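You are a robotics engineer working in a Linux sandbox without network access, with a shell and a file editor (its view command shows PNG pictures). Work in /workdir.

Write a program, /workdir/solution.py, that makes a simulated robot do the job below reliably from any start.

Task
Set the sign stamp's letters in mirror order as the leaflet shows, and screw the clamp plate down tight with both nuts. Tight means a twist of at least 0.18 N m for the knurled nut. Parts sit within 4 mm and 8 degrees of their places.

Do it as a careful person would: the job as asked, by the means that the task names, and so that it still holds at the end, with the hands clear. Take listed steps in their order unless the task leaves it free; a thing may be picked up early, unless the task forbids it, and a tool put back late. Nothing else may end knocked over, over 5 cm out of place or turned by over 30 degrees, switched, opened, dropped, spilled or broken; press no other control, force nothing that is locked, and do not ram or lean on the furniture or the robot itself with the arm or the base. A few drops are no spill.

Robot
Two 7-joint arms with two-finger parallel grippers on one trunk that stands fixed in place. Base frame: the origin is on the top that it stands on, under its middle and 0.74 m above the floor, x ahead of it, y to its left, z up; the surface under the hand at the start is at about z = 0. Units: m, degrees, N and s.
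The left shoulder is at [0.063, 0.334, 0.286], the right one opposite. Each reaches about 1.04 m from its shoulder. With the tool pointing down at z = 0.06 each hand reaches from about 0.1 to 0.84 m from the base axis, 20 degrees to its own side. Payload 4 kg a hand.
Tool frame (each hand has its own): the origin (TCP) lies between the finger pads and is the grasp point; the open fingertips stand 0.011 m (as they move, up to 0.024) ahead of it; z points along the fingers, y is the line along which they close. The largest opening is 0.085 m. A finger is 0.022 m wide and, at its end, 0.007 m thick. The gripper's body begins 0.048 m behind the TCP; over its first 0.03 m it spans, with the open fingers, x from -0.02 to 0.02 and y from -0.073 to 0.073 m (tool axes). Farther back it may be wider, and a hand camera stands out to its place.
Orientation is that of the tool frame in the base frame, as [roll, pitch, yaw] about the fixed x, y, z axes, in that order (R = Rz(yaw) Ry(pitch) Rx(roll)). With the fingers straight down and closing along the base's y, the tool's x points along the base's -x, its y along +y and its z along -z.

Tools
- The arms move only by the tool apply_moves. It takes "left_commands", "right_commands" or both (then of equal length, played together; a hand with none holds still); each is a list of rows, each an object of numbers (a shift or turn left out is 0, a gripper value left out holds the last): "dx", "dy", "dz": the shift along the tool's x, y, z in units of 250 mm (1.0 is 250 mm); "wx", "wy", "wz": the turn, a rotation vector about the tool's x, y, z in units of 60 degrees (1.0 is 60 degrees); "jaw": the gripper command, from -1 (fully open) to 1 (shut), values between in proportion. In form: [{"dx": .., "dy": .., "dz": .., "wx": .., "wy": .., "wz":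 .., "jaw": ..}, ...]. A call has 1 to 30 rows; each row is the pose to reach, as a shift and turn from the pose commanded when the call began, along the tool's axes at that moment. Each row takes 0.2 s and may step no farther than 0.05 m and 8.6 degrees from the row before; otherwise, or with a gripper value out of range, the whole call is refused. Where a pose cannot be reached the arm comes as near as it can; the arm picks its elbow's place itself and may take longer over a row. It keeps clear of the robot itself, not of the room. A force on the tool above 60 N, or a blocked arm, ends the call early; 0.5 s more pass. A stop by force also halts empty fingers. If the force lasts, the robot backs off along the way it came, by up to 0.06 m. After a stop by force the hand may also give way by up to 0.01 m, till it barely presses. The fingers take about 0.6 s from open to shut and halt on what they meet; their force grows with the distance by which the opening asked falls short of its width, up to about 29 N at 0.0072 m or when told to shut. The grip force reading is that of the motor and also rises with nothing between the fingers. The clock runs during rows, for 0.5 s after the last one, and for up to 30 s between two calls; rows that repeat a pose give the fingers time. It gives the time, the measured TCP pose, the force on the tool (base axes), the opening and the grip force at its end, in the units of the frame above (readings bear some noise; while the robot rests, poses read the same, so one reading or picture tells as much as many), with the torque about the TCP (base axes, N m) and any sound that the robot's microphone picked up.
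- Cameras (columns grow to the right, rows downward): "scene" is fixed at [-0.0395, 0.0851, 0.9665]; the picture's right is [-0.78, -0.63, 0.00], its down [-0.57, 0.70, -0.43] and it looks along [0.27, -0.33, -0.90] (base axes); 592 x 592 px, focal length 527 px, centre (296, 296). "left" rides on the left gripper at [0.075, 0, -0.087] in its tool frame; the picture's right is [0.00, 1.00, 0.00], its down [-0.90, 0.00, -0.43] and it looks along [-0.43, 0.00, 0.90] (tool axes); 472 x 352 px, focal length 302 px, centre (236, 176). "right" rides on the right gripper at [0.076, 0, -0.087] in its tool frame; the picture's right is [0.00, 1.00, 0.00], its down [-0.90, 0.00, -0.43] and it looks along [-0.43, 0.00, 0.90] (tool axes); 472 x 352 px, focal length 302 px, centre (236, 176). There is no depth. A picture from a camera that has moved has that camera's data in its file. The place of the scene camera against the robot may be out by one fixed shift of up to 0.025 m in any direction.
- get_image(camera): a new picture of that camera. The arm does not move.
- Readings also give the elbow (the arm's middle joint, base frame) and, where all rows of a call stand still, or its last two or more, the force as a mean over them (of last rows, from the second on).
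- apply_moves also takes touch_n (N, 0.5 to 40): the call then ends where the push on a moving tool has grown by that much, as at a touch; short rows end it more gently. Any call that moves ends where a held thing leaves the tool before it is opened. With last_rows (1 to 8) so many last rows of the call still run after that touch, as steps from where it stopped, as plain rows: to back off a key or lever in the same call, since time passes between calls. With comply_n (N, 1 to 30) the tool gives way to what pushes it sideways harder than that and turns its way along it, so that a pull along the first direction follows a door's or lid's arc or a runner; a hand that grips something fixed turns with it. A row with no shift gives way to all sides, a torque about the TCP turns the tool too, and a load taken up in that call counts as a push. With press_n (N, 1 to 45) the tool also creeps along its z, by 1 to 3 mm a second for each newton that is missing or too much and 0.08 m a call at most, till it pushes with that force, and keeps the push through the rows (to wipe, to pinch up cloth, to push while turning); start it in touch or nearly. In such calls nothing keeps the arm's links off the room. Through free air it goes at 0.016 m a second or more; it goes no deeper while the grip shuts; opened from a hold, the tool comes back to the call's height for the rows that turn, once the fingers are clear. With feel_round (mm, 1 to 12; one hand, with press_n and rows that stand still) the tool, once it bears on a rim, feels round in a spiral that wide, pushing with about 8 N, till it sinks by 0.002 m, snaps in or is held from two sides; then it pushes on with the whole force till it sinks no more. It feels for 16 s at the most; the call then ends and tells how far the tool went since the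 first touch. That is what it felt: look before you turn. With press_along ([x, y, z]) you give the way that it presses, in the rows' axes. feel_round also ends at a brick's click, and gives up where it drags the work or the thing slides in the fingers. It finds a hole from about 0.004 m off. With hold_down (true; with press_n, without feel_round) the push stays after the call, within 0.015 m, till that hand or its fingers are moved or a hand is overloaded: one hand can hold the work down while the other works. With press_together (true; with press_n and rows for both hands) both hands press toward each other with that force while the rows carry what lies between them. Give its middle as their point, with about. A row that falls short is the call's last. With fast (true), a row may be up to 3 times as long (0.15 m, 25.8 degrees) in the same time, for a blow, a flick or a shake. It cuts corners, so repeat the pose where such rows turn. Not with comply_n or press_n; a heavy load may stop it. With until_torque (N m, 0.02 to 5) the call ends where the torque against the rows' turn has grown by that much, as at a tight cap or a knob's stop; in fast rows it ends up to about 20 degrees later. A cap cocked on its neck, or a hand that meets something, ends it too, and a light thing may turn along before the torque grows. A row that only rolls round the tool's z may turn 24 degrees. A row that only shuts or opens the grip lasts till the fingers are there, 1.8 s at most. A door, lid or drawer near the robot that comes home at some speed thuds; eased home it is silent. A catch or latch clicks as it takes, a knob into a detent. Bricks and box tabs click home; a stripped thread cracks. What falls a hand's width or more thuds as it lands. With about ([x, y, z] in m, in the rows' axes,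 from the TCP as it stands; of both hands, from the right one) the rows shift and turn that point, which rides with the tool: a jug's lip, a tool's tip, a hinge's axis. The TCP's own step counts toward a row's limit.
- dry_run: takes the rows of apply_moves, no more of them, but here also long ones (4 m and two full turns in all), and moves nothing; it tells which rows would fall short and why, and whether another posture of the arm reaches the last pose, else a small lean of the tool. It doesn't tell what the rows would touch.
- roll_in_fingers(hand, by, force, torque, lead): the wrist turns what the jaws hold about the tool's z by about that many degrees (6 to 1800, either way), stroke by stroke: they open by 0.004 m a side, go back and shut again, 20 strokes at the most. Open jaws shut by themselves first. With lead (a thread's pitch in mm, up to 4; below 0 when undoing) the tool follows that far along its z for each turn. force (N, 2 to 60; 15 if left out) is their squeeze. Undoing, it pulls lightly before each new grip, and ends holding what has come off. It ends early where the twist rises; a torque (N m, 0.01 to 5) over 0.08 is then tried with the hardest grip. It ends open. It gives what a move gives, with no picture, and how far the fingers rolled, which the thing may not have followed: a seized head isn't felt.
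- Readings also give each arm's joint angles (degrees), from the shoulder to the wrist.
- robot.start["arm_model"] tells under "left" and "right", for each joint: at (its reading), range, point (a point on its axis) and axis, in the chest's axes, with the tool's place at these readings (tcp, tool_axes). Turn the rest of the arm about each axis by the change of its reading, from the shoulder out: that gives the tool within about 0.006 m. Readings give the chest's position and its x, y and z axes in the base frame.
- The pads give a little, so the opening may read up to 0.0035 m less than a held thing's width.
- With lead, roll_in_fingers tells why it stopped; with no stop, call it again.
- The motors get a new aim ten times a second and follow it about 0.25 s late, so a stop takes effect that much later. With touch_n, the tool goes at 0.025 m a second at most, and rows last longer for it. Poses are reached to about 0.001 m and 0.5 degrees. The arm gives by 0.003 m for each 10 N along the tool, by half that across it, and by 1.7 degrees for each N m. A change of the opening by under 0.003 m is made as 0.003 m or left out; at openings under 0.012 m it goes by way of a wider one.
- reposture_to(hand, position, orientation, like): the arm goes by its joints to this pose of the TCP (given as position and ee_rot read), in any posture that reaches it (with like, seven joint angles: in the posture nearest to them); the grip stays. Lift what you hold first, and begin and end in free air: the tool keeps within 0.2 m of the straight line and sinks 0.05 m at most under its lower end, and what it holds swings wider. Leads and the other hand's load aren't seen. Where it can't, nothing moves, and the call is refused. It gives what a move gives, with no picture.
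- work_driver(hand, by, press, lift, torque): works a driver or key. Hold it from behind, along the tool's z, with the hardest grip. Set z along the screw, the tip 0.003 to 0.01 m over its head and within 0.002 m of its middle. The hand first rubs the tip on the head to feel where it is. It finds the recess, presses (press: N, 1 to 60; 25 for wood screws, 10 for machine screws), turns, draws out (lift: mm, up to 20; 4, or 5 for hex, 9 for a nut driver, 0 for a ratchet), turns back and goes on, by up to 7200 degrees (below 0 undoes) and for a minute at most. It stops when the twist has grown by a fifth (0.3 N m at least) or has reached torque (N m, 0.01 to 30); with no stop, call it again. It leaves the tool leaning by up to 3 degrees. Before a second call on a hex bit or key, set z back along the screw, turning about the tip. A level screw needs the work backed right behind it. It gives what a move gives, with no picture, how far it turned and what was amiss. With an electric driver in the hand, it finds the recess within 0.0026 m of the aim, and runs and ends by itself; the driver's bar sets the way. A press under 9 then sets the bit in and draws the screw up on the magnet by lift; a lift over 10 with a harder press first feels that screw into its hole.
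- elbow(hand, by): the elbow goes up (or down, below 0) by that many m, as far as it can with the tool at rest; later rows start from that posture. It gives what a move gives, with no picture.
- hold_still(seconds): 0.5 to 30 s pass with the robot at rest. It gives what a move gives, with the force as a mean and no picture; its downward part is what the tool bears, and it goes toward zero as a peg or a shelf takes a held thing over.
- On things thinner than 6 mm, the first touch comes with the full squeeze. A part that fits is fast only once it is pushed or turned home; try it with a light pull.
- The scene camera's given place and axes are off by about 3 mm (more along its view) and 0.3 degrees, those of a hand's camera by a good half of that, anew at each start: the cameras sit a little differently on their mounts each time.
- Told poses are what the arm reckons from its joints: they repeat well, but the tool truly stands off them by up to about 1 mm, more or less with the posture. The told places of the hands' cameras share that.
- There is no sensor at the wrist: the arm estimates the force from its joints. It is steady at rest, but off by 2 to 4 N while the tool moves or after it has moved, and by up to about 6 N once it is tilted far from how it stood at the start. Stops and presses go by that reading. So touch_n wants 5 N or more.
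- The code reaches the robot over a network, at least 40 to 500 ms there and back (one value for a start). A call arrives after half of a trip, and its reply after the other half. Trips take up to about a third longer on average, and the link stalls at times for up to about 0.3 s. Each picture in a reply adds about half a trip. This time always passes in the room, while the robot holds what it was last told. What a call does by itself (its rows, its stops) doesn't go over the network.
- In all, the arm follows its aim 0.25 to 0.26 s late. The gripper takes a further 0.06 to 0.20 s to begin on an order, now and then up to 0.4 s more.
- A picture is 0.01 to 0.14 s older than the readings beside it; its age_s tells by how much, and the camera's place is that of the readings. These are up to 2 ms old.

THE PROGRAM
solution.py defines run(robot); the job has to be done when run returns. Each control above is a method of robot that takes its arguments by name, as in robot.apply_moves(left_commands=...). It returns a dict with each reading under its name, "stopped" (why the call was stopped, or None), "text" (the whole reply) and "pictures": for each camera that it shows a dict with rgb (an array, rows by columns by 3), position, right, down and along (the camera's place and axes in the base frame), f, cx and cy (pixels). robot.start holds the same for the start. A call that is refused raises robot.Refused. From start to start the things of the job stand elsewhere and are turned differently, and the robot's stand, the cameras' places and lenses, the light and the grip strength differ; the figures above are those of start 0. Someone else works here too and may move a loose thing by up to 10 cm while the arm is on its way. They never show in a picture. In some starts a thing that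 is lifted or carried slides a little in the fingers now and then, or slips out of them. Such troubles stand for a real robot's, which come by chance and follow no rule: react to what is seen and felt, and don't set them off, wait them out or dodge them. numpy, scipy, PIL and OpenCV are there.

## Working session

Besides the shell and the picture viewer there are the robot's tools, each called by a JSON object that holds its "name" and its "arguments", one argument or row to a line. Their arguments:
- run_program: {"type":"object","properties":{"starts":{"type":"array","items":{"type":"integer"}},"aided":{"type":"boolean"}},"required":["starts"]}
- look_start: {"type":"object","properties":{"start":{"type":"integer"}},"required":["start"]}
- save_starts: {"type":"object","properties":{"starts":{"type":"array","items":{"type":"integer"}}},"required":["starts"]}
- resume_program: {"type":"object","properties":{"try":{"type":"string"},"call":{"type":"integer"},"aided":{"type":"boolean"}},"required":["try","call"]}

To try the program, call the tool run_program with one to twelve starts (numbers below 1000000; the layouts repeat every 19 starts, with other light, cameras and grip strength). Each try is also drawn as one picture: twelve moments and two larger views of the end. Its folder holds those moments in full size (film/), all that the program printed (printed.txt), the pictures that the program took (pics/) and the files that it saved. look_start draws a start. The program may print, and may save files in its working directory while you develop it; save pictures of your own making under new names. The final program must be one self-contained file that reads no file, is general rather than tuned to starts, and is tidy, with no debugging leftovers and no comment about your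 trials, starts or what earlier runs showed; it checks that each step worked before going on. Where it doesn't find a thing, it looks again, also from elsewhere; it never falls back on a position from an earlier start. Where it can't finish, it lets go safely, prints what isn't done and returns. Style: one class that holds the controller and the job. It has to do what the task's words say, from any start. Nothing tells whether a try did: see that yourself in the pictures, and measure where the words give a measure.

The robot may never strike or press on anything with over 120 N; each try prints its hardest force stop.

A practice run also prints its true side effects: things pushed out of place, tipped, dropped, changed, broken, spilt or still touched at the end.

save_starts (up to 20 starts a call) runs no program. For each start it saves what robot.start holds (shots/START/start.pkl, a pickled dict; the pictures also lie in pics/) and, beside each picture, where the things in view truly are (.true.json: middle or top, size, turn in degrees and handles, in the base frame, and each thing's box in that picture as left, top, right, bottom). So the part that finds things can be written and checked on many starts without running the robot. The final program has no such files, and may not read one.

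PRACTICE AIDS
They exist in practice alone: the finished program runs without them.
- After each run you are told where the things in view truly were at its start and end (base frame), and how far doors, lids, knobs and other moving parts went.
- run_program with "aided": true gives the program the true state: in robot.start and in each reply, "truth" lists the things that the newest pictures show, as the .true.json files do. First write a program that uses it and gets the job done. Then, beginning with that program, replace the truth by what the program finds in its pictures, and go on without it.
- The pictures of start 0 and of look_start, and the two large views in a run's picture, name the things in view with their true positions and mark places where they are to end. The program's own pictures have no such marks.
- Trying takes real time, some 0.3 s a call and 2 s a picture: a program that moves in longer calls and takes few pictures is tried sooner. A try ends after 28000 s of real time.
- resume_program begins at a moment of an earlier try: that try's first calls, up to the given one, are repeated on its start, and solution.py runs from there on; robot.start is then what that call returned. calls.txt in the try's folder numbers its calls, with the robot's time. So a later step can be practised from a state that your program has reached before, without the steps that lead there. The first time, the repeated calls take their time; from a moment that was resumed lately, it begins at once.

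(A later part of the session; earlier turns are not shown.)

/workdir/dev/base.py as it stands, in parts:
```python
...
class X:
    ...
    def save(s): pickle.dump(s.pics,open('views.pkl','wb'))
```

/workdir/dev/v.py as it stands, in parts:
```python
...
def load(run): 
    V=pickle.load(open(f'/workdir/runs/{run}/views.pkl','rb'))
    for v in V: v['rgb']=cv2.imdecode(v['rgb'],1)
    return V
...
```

```bash
cd /workdir && sed -n 1440,1800p solution.py
```

```text
        return self.holds(hand)

    def go_for(self, things, slot=None):
        """Goes to look at the handiest of these things, or takes it if it is in view; gives the way once it is held."""
        ways = [way for thing in things for way in self.ways(thing, slot)]
        ways = ways or [way for thing in things for way in self.ways(thing)]
        way = min(ways, key=lambda way: way.cost, default=None)
        if way is None:
            self.barred = []
            self.misses.append(things[0].pose)
            self.nudge(things[0])
            return None
        if self.in_view(way.hand, way.thing, way.hover):
            if self.take(way):
                self.barred = []
                return way
            self.misses.append(way.thing.pose)
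        elif self.travel(way.hand, way.hover, way.opening, way.grasp):
            if self.observe(way.hand).number == way.thing.seen_in:
                return None
            self.misses.append(way.thing.pose)
            self.forget(way.thing)
        self.barred.append((way.hand, way.hover))
        return None

    def pushes(self, thing):
        """Level pushes with the shut fingertips that would take a thing to where it can be gripped, with costs."""
        pose, middle, balls = thing.pose, self.middle(thing.kind, thing.pose), self.hand_balls(0.0)
        for ahead in np.c_[circle(1, 12), np.zeros(12)]:
            thing.pose = shift(*0.05 * ahead) @ pose
            costs = [way.cost for way in self.ways(thing)]
            thing.pose, track = pose, self.line(shift(*middle), shift(*middle + 0.05 * ahead), 0.01)
            stances = itertools.product(sorted(self.calibrated), (0, 25, 45), (0, 90, -90, 170))
            for hand, lean, roll in stances if costs else ():
                bearing = self.to_polar(hand, shift(*middle) @ DOWN)[0]
                tool = flat(*middle[:2], bearing) @ turn("y", lean) @ turn("z", roll)
                tool = tool @ DOWN @ shift(z=-self.fingertip(0.0))
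                tool = shift(z=0.003 - self.lowest_finger(tool, 0.0)) @ tool
                start, end = shift(*-0.04 * ahead) @ tool, shift(*0.025 * ahead) @ tool
                gap = min(self.room(hand, start, shift(z=0.06) @ start, balls, ()),
                          self.room(hand, end, start, balls, [thing]),
                          self.gaps(hand, track, np.array([(0, 0, 0, 0.011)]), [thing]).min())
                if gap > 0.002:
                    cost = min(costs) + lean / 100 + 100 * max(0.008 - gap, 0)
                    yield SimpleNamespace(hand=hand, start=start, end=end, cost=cost)

    def nudge(self, thing):
        """Takes another look at a thing that cannot be gripped, and pushes it a little way over the table."""
        stops = itertools.islice(self.overlook(thing.pose), 3)
        seen = any(self.observe(hand).number == thing.seen_in for hand in stops)
        if seen and thing.kind != "plate" and thing.pose[2, 3] < self.settled(thing.kind, thing.pose)[2, 3] + 0.005:
            for push in sorted(self.pushes(thing), key=lambda push: push.cost)[:4]:
                if self.travel(push.hand, shift(z=0.06) @ push.start, 0.0, push.start):
                    if not self.straight(push.hand, push.start, stride=0.004, touch_n=TOUCH):
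                        self.straight(push.hand, push.end, stride=0.004, touch_n=TOUCH + 2)
                    self.lift(push.hand, 0.06, stride=0.015)
                    break
        self.forget(thing)

    def measure_grip(self, view, hand):
        """Finds from a picture how the load really sits in the fingers, where it may have slid or swung."""
        load, tool = self.held[hand], self.tool(hand)
        closing, pads = abs(load.grip[1, :3]), shift(z=PAD)
        slid, swung = (np.r_[0.002 - 0.0015 * closing, 0.3 + swing * closing] for swing in (0.2, 3))
        pose, support, _ = self.fit([view], load, tool @ load.grip, slid, (6, 4, 2.5, 1.5))
        moves = itertools.product((0, -0.005, 0.005), (0, 0.005, 0.01, -0.005, -0.01), (0, -10, 10, -22, 22))
        for x, z, swing in moves if support < 0.7 else [(0, 0, 0)]:
            guess = tool @ pads @ shift(x, 0, z) @ turn("y", swing) @ inv(pads) @ load.grip
            other, its_support, _ = self.fit([view], load, guess, swung, (8, 5, 3, 2, 1.5))
            if its_support > support + 0.05:
                pose, support = other, its_support
        if support > 0.45:
            load.grip = inv(tool) @ pose
        return support > 0.45

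    def lower(self, hand, pose, beyond=0.001):
        """Lowers the load to a pose till it touches; gives how far above the pose it stayed."""
        goal = pose @ inv(self.held[hand].grip)
        self.straight(hand, shift(z=-beyond) @ goal, stride=0.003, touch_n=TOUCH)
        return self.tool(hand)[2, 3] - goal[2, 3]

    def let_go(self, hand, play=0.007):
        """Opens the fingers a little and backs away along them."""
        load = self.held[hand]
        load.pose, load.state, self.held[hand] = self.pose_of(load), "loose", None
        self.set_jaw(hand, min(self.width(load.kind, load.grip) + play, FULL_OPENING))
        start = self.tool(hand)
        self.straight(hand, start @ shift(z=-0.03), stride=0.008)
        self.straight(hand, start @ shift(z=-HOVER[load.kind]))

    def serves(self, thing, slot):
        """Whether a thing could be taken on with ease from where it lies: to its slot, or to a more upright lie."""
        awry = self.awry(thing.kind, thing.pose)
        return any(way.awry < max(awry, 1) and not way.strain for way in self.ways(thing, None if awry else slot))

    def clear_spots(self, hand, slot):
        """Poses for the load on the bare table, nearest first, from which it could be taken on."""
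        load, here = self.held[hand], self.tool(hand)
        opening = self.width(load.kind, load.grip) + 0.014
        balls = np.vstack([self.hand_balls(opening), self.load_balls(load.kind, load.grip)])
        lie, across = self.resting(load.kind, load.grip), turn("z", 90)
        lie = turn("z", yaw_of(here @ across) - yaw_of(lie @ inv(load.grip) @ across)) @ lie
        bare = ndimage.binary_erosion(self.seen_free[..., 0], np.ones((7, 7) if load.kind != "plate" else (13, 13)))
        spots = MAP_POINTS[::2, ::2, 0][bare[::2, ::2]] * [1, 1, 0]
        far = norm(spots - here[:3, 3], axis=1) + 0.5 * norm(spots - self.bed.pose[:3, 3], axis=1)
        for spot in spots[np.argsort(far)]:
            if self.lonely(shift(*spot), 0.07):
                for spin in (0, 45, -45, 90, -90, 180):
                    pose = flat(*spot[:2], spin) @ lie
                    goal, there = pose @ inv(load.grip), SimpleNamespace(**dict(vars(load), pose=pose, state="loose"))
                    if self.room(hand, goal, goal @ shift(z=-0.06), balls, ()) > 0.007 and self.serves(there, slot):
                        yield pose
                        break

    def lonely(self, pose, distance):
        return all(apart(pose, thing.pose) > distance for thing in self.known(state=("loose", "stray")))

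    def put_aside(self, hand, slot=None):
        """Puts the load down on a clear spot of the table, as upright as the grip allows."""
        load = self.held[hand]
        for pose in itertools.islice(self.clear_spots(hand, slot), 6):
            goal = pose @ inv(load.grip)
            arrived = self.travel(hand, shift(z=0.06) @ goal, onward=goal)
            if not self.holds(hand):
                return
            if arrived:
                self.measure_grip(self.observe(hand), hand)
                if self.lonely(pose, 0.06):
                    self.straight(hand, shift(z=0.025) @ pose @ inv(load.grip))
                    self.lower(hand, pose, 0.003)
                    if self.holds(hand):
                        self.let_go(hand, 0.012)
                        doubtful = hasattr(load, "sights") or lean_of(load.pose) > 10
                        if doubtful or self.observe(hand).number != load.seen_in:
                            self.forget(load)
                    return
        raise RuntimeError(f"there is no clear spot for a {load.kind}")

    # ---------------------------------------------------------------- checking the bed

    def fit_bed(self, view, guess, spread, reaches):
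        """Fits the bed near a guessed pose. A plate on it has some play, so the two are fitted apart and averaged."""
        others = self.opaque(self.known(state=("held", "stray", "loose")))
        if not self.known("plate", ("set",)):
            return self.fit([view], self.bed, guess, spread, reaches, others)
        move, place = guess @ inv(self.bed.pose), self.plate.slot.place
        small = self.known("stamp", ("set",)) + self.known("nut", ("set",))
        rest = [(move @ pose, half) for pose, half in self.opaque(small)]
        plate = self.fit([view], self.plate, guess @ place, spread, reaches, others + rest)
        bed = self.fit([view], self.bed, plate[0] @ inv(place), level(0.001, 0.5), (3, 2, 1.5), others)
        between, count = to_vector(inv(bed[0] @ place) @ plate[0]), bed[2] + plate[2]
        return bed[0] @ from_vector(between / 2), (bed[1] * bed[2] + plate[1] * plate[2]) / max(count, 1), count

    def measure_bed(self, view):
        """Finds the bed in a picture, near where it stood or else anywhere; gives whether it did."""
        pose, support, count = self.fit_bed(view, self.bed.pose, level(0.002, 1), (5, 3, 2, 1.5))
        if support < 0.85:
            found, bar = self.best_place(view, "bed")[1], support + 0.08
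            found = found @ turn("z", 180 * (abs(wrap(yaw_of(found) - yaw_of(self.bed.pose))) > 90))
            offsets = [(0, 0), *circle(0.0025, 4), *circle(0.006, 8)]
            for guess, (x, y) in itertools.product((self.bed.pose, found), offsets):
                other = self.fit_bed(view, guess @ shift(x, y), level(0.003, 2), (6, 4, 2, 1.5))
                if other[1] > max(bar, support) and other[2] > max(0.6 * count * (guess is not found), 80):
                    pose, support, count = other
        if support < 0.55 or count < 40:
            return False
        self.bed.pose = pose
        for thing in self.known("stamp") + self.known("nut"):
            if thing.pose[2, 3] < 0.005 and self.within(thing, self.bed):
                thing.state = "gone"  # it was a set part, seen before the bed was known to have moved
        return True

    def measure_stud(self, view, place):
        """Shifts the bed till a stud stands where a picture shows it, lighter than the plate; gives whether it does."""
        foot = self.bed.pose @ place
        rings = [np.c_[circle(STUD_RADIUS, 16), np.full(16, z)] for z in (0, STUD_TOP - NUT_SEAT - 0.001)]
        outline, step = self.project(view, carry(foot, np.vstack(rings))), 0.25
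        middle, size = outline.mean(axis=0), self.pixel_size(view, foot[:3, 3])
        half, reach, rim = (int(length / size / step) for length in (0.008, 0.008, 0.002))
        hull = cv2.convexHull(np.int32((outline - middle) / step + half + 0.5))
        inside = cv2.fillConvexPoly(np.zeros((2 * half + 1,) * 2, np.float32), hull, 1)
        near = cv2.dilate(inside, np.ones((2 * rim + 1,) * 2))
        pixels = self.grid(np.r_[middle, 0], 2 * (half + reach) + 1, step)[..., :2]
        light = self.sample(np.log(view.signal[..., 0] + 4), pixels)
        scores = np.nan_to_num(cv2.matchTemplate(light, inside, cv2.TM_CCOEFF_NORMED, mask=near))
        _, best, _, peak = cv2.minMaxLoc(scores)
        height = (NUT_SEAT + STUD_TOP) / 2
        found = middle + (np.array(peak) - reach) * step
        move = self.on_level(view, found, height) - self.on_level(view, middle, height)
        if best > 0.66:
            self.bed.pose = shift(*move) @ self.bed.pose
        return best > 0.66

    def sits(self, views, part):
        """Whether pictures show a set part in its slot, or None if they show too little. A nut may stand high."""
        place, is_nut = self.pose_of(part), part.kind == "nut"
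        others = self.opaque([other for other in self.known(state=("set", "stray", "loose")) if other is not part])
        top = carry(place, np.c_[circle(0.008, 8), np.full(8, 2 * MIDDLE[part.kind] + 0.001)])
        showing = [view for view in views if self.in_sight(view, top, others).all()]
        rises = (0, 0.005) if is_nut or len(views) > 1 else (0,)
        guesses, reaches = [place @ shift(z=rise) for rise in rises], (6, 4, 2, 1.5)
        if part.glyph:
            guesses = [guess @ shift(x) for guess in guesses for x in np.arange(-3, 6) * 0.001]
            guesses = [max(guesses, key=lambda guess: sum(self.likeness(view, part.glyph, guess) for view in showing))]
            reaches = (3, 2, 1.5)
        spread = [0.002, 0.001, 0.002 if len(views) > 1 else 0.0005, 1.5, 1.5, 2]
        fits = [self.fit(views, part, guess, spread, reaches, others) for guess in guesses]
        pose, support, count = max(fits, key=lambda fit: fit[1])
        like = max((self.likeness(view, part.glyph, pose) for view in showing), default=0) if part.glyph else 1
        off = to_vector(inv(place) @ pose)
        if count < 25 or not (showing or part.kind == "plate"):
            return None
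        if is_nut and off[2] > 0.002 and len(views) > 1:
            part.tight = False
        allowed = [0.0055, 0.003, 0.01 if is_nut else 0.003, 5, 5, 6]
        return bool(support > 0.5 and like > 0.6 and np.all(abs(off) < allowed))

    def note_set(self, part, slot):
        """Notes a part as set in a slot. After a nut, both nuts are due to be tried."""
        part.state, part.slot = "set", slot
        for nut in self.known("nut", ("set",)):
            nut.tight = False

    def check_set(self, hand, part, slot):
        """Looks whether a part that was let go sits in its slot."""
        self.note_set(part, slot)
        view = self.look(hand)
        last_stamp = part.kind == "stamp" and not self.open_slots("stamp")
        self.unchecked |= not (self.measure_bed(view) and self.sits([view], part)) or last_stamp

    def inspect(self):
        """Looks over the bed from several sides; what is not in its slot is struck off, to be sought and set again."""
        covered = self.known("plate", ("set",))
        doubted, views = [part for part in self.known(state=("set",)) if not (covered and part.kind == "stamp")], []
        verdicts = [None] * len(doubted)
        for hand in itertools.islice(self.overlook(self.bed.pose), 4):
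            view, before = self.look(hand), self.bed.pose
            if self.measure_bed(view):
                for earlier in views:
                    earlier.told = self.bed.pose @ inv(before) @ earlier.told
                views.append(view)
                for k, part in enumerate(doubted if len(views) > 1 else ()):
                    verdict = verdicts[k] or self.sits(views[-2:], part)
                    verdicts[k] = verdicts[k] if verdict is None else verdict
            if len(views) == 3 or (len(views) == 2 and all(verdicts)):
                break
        if not views:
            self.search(lambda: self.latest is not None and self.measure_bed(self.latest), "the type bed")
            return
        for part, verdict in zip(doubted, verdicts):
            if verdict is False:
                self.unset(part)
        self.unchecked = False

    def unset(self, part):
        """Strikes off a part that is not in its slot; the stamps after it in its row have to come out too."""
        print(f"At {self.state['t']:.0f} s {part.slot.name} is not in its place, and is set again.")
        x, y, _ = part.slot.place[:3, 3]
        for later in self.known("stamp", ("set",)):
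            if part.kind == "stamp" and later.slot.place[1, 3] == y and later.slot.place[0, 3] > x:
                later.pose, later.state = self.pose_of(later), "loose"
        self.forget(part)

    # ---------------------------------------------------------------- setting the parts

    def bring(self, hand, place, height, aside=(0, 0)):
        """Carries the load to just above its place on the bed, and measures both from there."""
        load = self.held[hand]
        for _ in range(4):
            goal = self.bed.pose @ place @ inv(load.grip)
            arrived = self.travel(hand, self.bed.pose @ shift(*aside, height) @ place @ inv(load.grip), onward=goal)
            if not self.holds(hand):
                return False
            if arrived:
                view = self.look(hand)
                if not self.measure_grip(view, hand) or (load.kind == "nut" and lean_of(load.grip @ DOWN) > 8):
                    return False
                if not self.measure_bed(view) + (load.kind == "nut" and self.measure_stud(view, place)):
                    self.unchecked = True
                    return False
                if self.alike(self.bed.pose @ place @ inv(load.grip), goal):
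                    return self.holds(hand)
        return False

    def hold_at(self, hand, place, height, **options):
        """Takes the load, if it is still there, straight to a height over a place on the bed."""
        if self.holds(hand):
            self.straight(hand, shift(z=height) @ self.bed.pose @ place @ inv(self.held[hand].grip), **options)

    def height_over(self, hand, place):
        return (inv(self.bed.pose @ place) @ self.pose_of(self.held[hand]))[2, 3]

    def feel_in(self, hand, width):
        """Feels round with the load, which bears on a rim, till it sinks."""
        self.play(hand, [self.aim[hand]] * 2, press_n=8.0, feel_round=width)

    def seat_stamp(self, hand, slot):
        """Lowers the held stamp into its row beside the last one, and slides it up to that."""
        stamp = self.held[hand]
        for stray in (0, 0.0007, -0.0007):
            place = shift(slot.slide + stray) @ slot.place
            if not self.bring(hand, place, 0.052):
                return False
            if stray:
                self.close_row(hand, slot)
            self.hold_at(hand, place, 0.012 if stray else 0.042, stride=0.005)
            if 0.0025 < self.lower(hand, self.bed.pose @ place) < 0.021 and self.holds(hand):
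                self.feel_in(hand, 2)
            if not self.holds(hand):
                return False
            above = self.height_over(hand, place)
            if above < 0.0025:
                along = (inv(self.pose_of(stamp)) @ self.bed.pose @ slot.place)[0, 3] * (slot.slide > 0)
                slide = self.bed.pose[:3, 0] * along + [0, 0, max(0.0004 - above, 0)]
                self.straight(hand, shift(*slide) @ self.tool(hand), stride=0.001, touch_n=TOUCH)
                return self.holds(hand)
            self.lift(hand, 0.052 - above, stride=0.01)
            if not self.holds(hand):
                return False
        return False

    def close_row(self, hand, slot):
        """Pushes the stamps of a row together with the held one, whose foot stays above the rim."""
        touching = shift(slot.slide - ROW_GAP) @ slot.place
        self.hold_at(hand, shift(0.01) @ touching, 0.052)
        self.hold_at(hand, shift(0.01) @ touching, 0.012, stride=0.004, touch_n=TOUCH)
        self.hold_at(hand, touching, 0.012, stride=0.002, touch_n=TOUCH)

    def wriggle(self, hand, place, heights, width, rows):
        """Takes the load from one height over a place to another in spirals, so that its edges find their way.

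        Gives whether it got there without meeting a push.
        """
        count, grip = np.arange(1, rows + 1), self.held[hand].grip
        radii = width * (1 - abs(count % 48 / 24 - 1))
        points = np.c_[radii[:, None] * turn("z", 45 * count)[:, :2, 0], np.linspace(*heights, rows)]
        poses = np.array([self.bed.pose @ place @ shift(*point) @ inv(grip) for point in points])
        return not self.play(hand, poses, touch_n=TOUCH + 3)

    def seat_plate(self, hand, slot):
        """Lowers the held plate over the stamps and then over the studs; it has to stay level, or it wedges."""
        stamps, studs = POCKET_FLOOR + STAMP_BODY - PLATE_ON_BED, STUD_TOP - PLATE_ON_BED
        heights = (stamps + 0.003, stamps - 0.002, studs + 0.0015, studs - 0.0035, studs - 0.007)
        for width in (0.0013, 0.0018, 0.0023):
            tool = inv(self.bed.pose) @ self.tool(hand)
            lookout = 0.045 * np.sign(self.held[hand].grip[0, 0]), np.copysign(0.07, tool[1, 3])  # over the bed's end
            if not self.bring(hand, slot.place, 0.075, lookout):
                return False
            self.hold_at(hand, slot.place, 0.065)
            self.hold_at(hand, slot.place, heights[0], stride=0.008)
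            legs = zip(zip(heights, heights[1:]), (width, width / 2, width, width / 2), (72, 24, 120, 24))
            if all(self.holds(hand) and self.wriggle(hand, slot.place, *leg) for leg in legs) and self.holds(hand):
                for _ in range(2):
                    above = self.lower(hand, self.bed.pose @ slot.place)
                    fingers = self.lowest_finger(self.tool(hand), PLATE_WIDTH) - BED_TOP
                    if min(above, fingers) < 0.0025 or not self.holds(hand):
                        return self.holds(hand)
                    self.wriggle(hand, slot.place, (above + 0.001, 0.002), width / 2, 48)
                    if not self.holds(hand):
                        return False
            if self.holds(hand):
```

```bash
cd /workdir && python3 - <<'E'
import os
from PIL import Image, ImageDraw
rows=[]
for s,t in ((2283,527),(2665,209),(4002,144)):
    d=f'runs/040_start{s}'
    pics=sorted(f for f in os.listdir(d+'/pics') if f.endswith('.png') and not f.startswith('000'))
    times=[float(l.split()[1]) for l in open(d+'/calls.txt') if 'get_image' in l]
    assert len(pics)==len(times)
    k=max(i for i,x in enumerate(times) if x<t)
    row=[]
    for i in (k-1,k,k+1):
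        im=Image.open(f'{d}/pics/{pics[i]}').convert('RGB')
        ImageDraw.Draw(im).text((5,5),f'{s} {pics[i]} t={times[i]}',fill=(255,255,0))
        row.append(im)
    rows.append(row)
W,H=rows[0][0].size
sheet=Image.new('RGB',(3*W,3*H))
for r,row in enumerate(rows):
    for c,im in enumerate(row): sheet.paste(im,(c*W,r*H))
os.makedirs('dev/out',exist_ok=True)
sheet.save('dev/out/losses_040.png')
E
sed -n '100,125p' runs/040_start2665/calls.txt | tr '\n' ';'; echo; sed -n '90,112p' runs/040_start4002/calls.txt | tr '\n' ';'
```

```text
100 188.8 s apply_moves;101 189.3 s get_image;102 190.2 s dry_run;103 194.2 s apply_moves;104 194.7 s dry_run;105 197.4 s apply_moves;106 200.0 s apply_moves;107 201.9 s apply_moves;108 202.4 s get_image;109 204.1 s apply_moves;110 207.1 s apply_moves;111 208.8 s apply_moves;112 210.4 s apply_moves;113 212.2 s apply_moves;114 212.7 s dry_run;115 215.4 s apply_moves;116 217.3 s apply_moves;117 217.8 s get_image;118 218.7 s dry_run;119 221.4 s apply_moves;120 223.2 s apply_moves;121 223.7 s get_image;122 225.5 s apply_moves;123 228.5 s apply_moves;124 230.2 s apply_moves;125 231.6 s apply_moves;
90 136.8 s get_image;91 137.0 s dry_run;92 139.6 s apply_moves;93 139.6 s get_image;94 140.6 s apply_moves;95 143.3 s apply_moves;96 144.5 s apply_moves;97 145.6 s apply_moves;98 147.0 s apply_moves;99 147.0 s dry_run;100 149.2 s apply_moves;101 150.1 s elbow;102 150.1 s get_image;103 150.4 s dry_run;104 152.1 s apply_moves;105 152.2 s get_image;106 153.1 s apply_moves;107 155.9 s apply_moves;108 157.1 s apply_moves;109 158.2 s apply_moves;110 159.6 s apply_moves;111 159.6 s dry_run;112 166.2 s apply_moves;
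```

View /workdir/dev/out/losses_040.png

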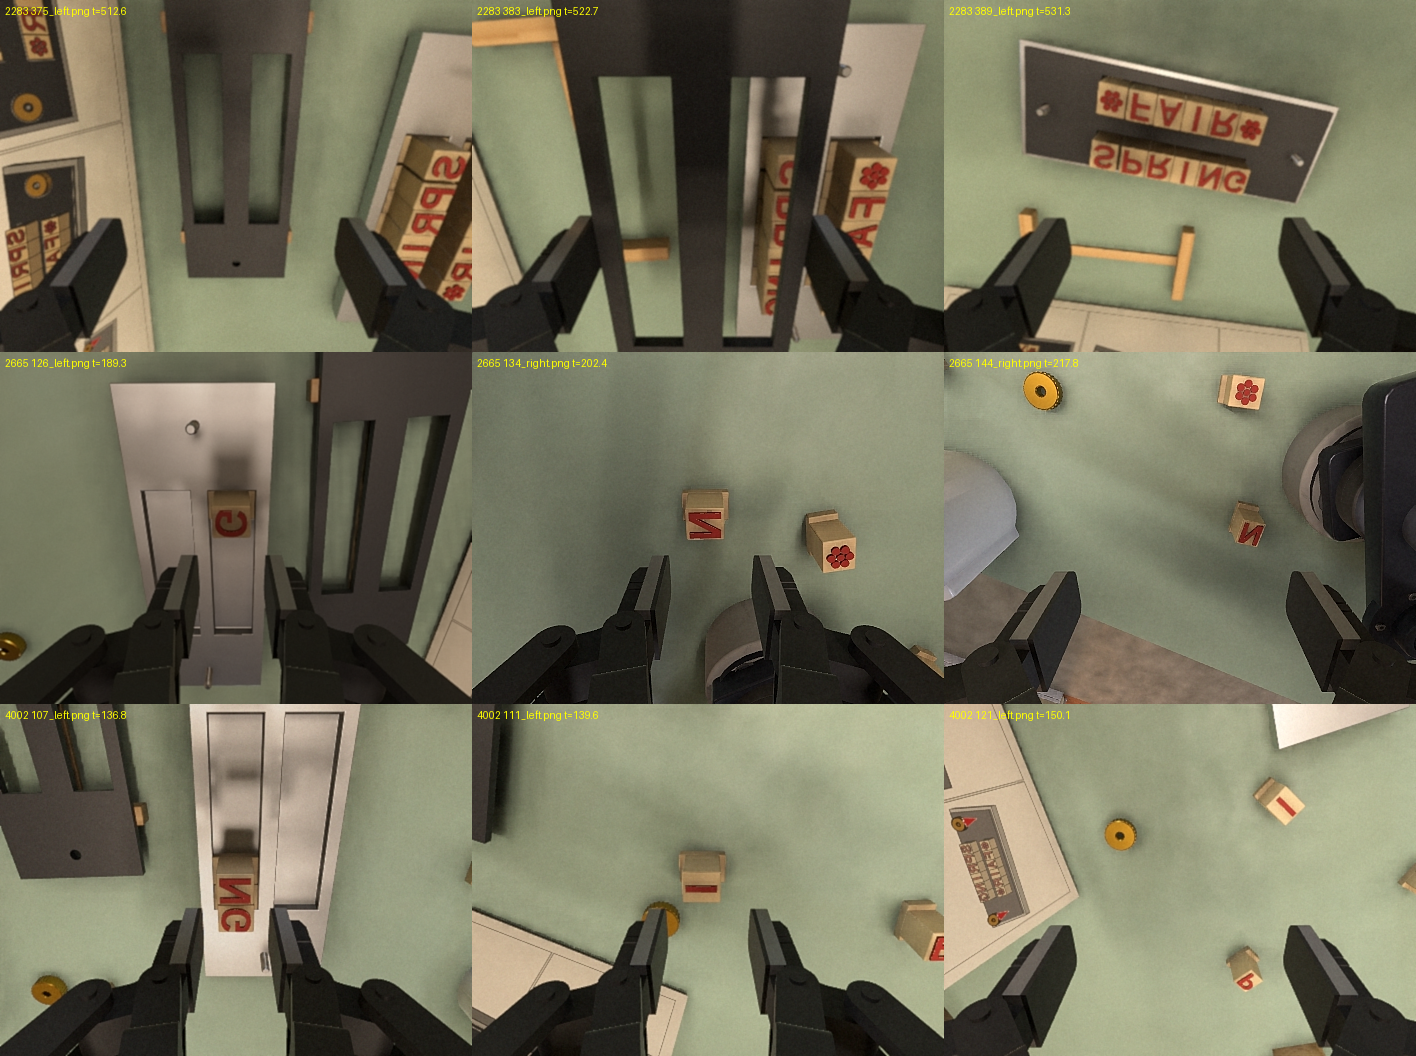

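```bash
cd /workdir && python3 - <<'E'
import json, numpy as np
def at(s,name,u,v,z=0.037):
    c=json.load(open(f'runs/040_start{s}/pics/{name}.json'))
    d=np.array(c['along'])+np.array(c['right'])*(u-c['cx'])/c['f']+np.array(c['down'])*(v-c['cy'])/c['f']
    p=np.array(c['position']); return p+d*(z-p[2])/d[2]
for s,a,b in ((2665,('134_right',705-472,525-352),('144_right',1249-944,535-352)),(4002,('111_left',702-472,888-704),('121_left',1287-944,806-704))):
    p,q=at(s,*a),at(s,*b); print(s,p.round(3),q.round(3),'moved %.0f mm'%(1000*np.linalg.norm(p-q)))
E
cmp solution.py runs/040_start4002/solution.py && echo "solution.py is the file that was tried"; grep -n "open(\|np.load\|imread\|imwrite\|truth" solution.py
```

```text
2665 [0.028 0.134 0.037] [-0.024  0.09   0.037] moved 68 mm
4002 [0.411 0.369 0.037] [0.331 0.36  0.037] moved 81 mm
solution.py is the file that was tried
```

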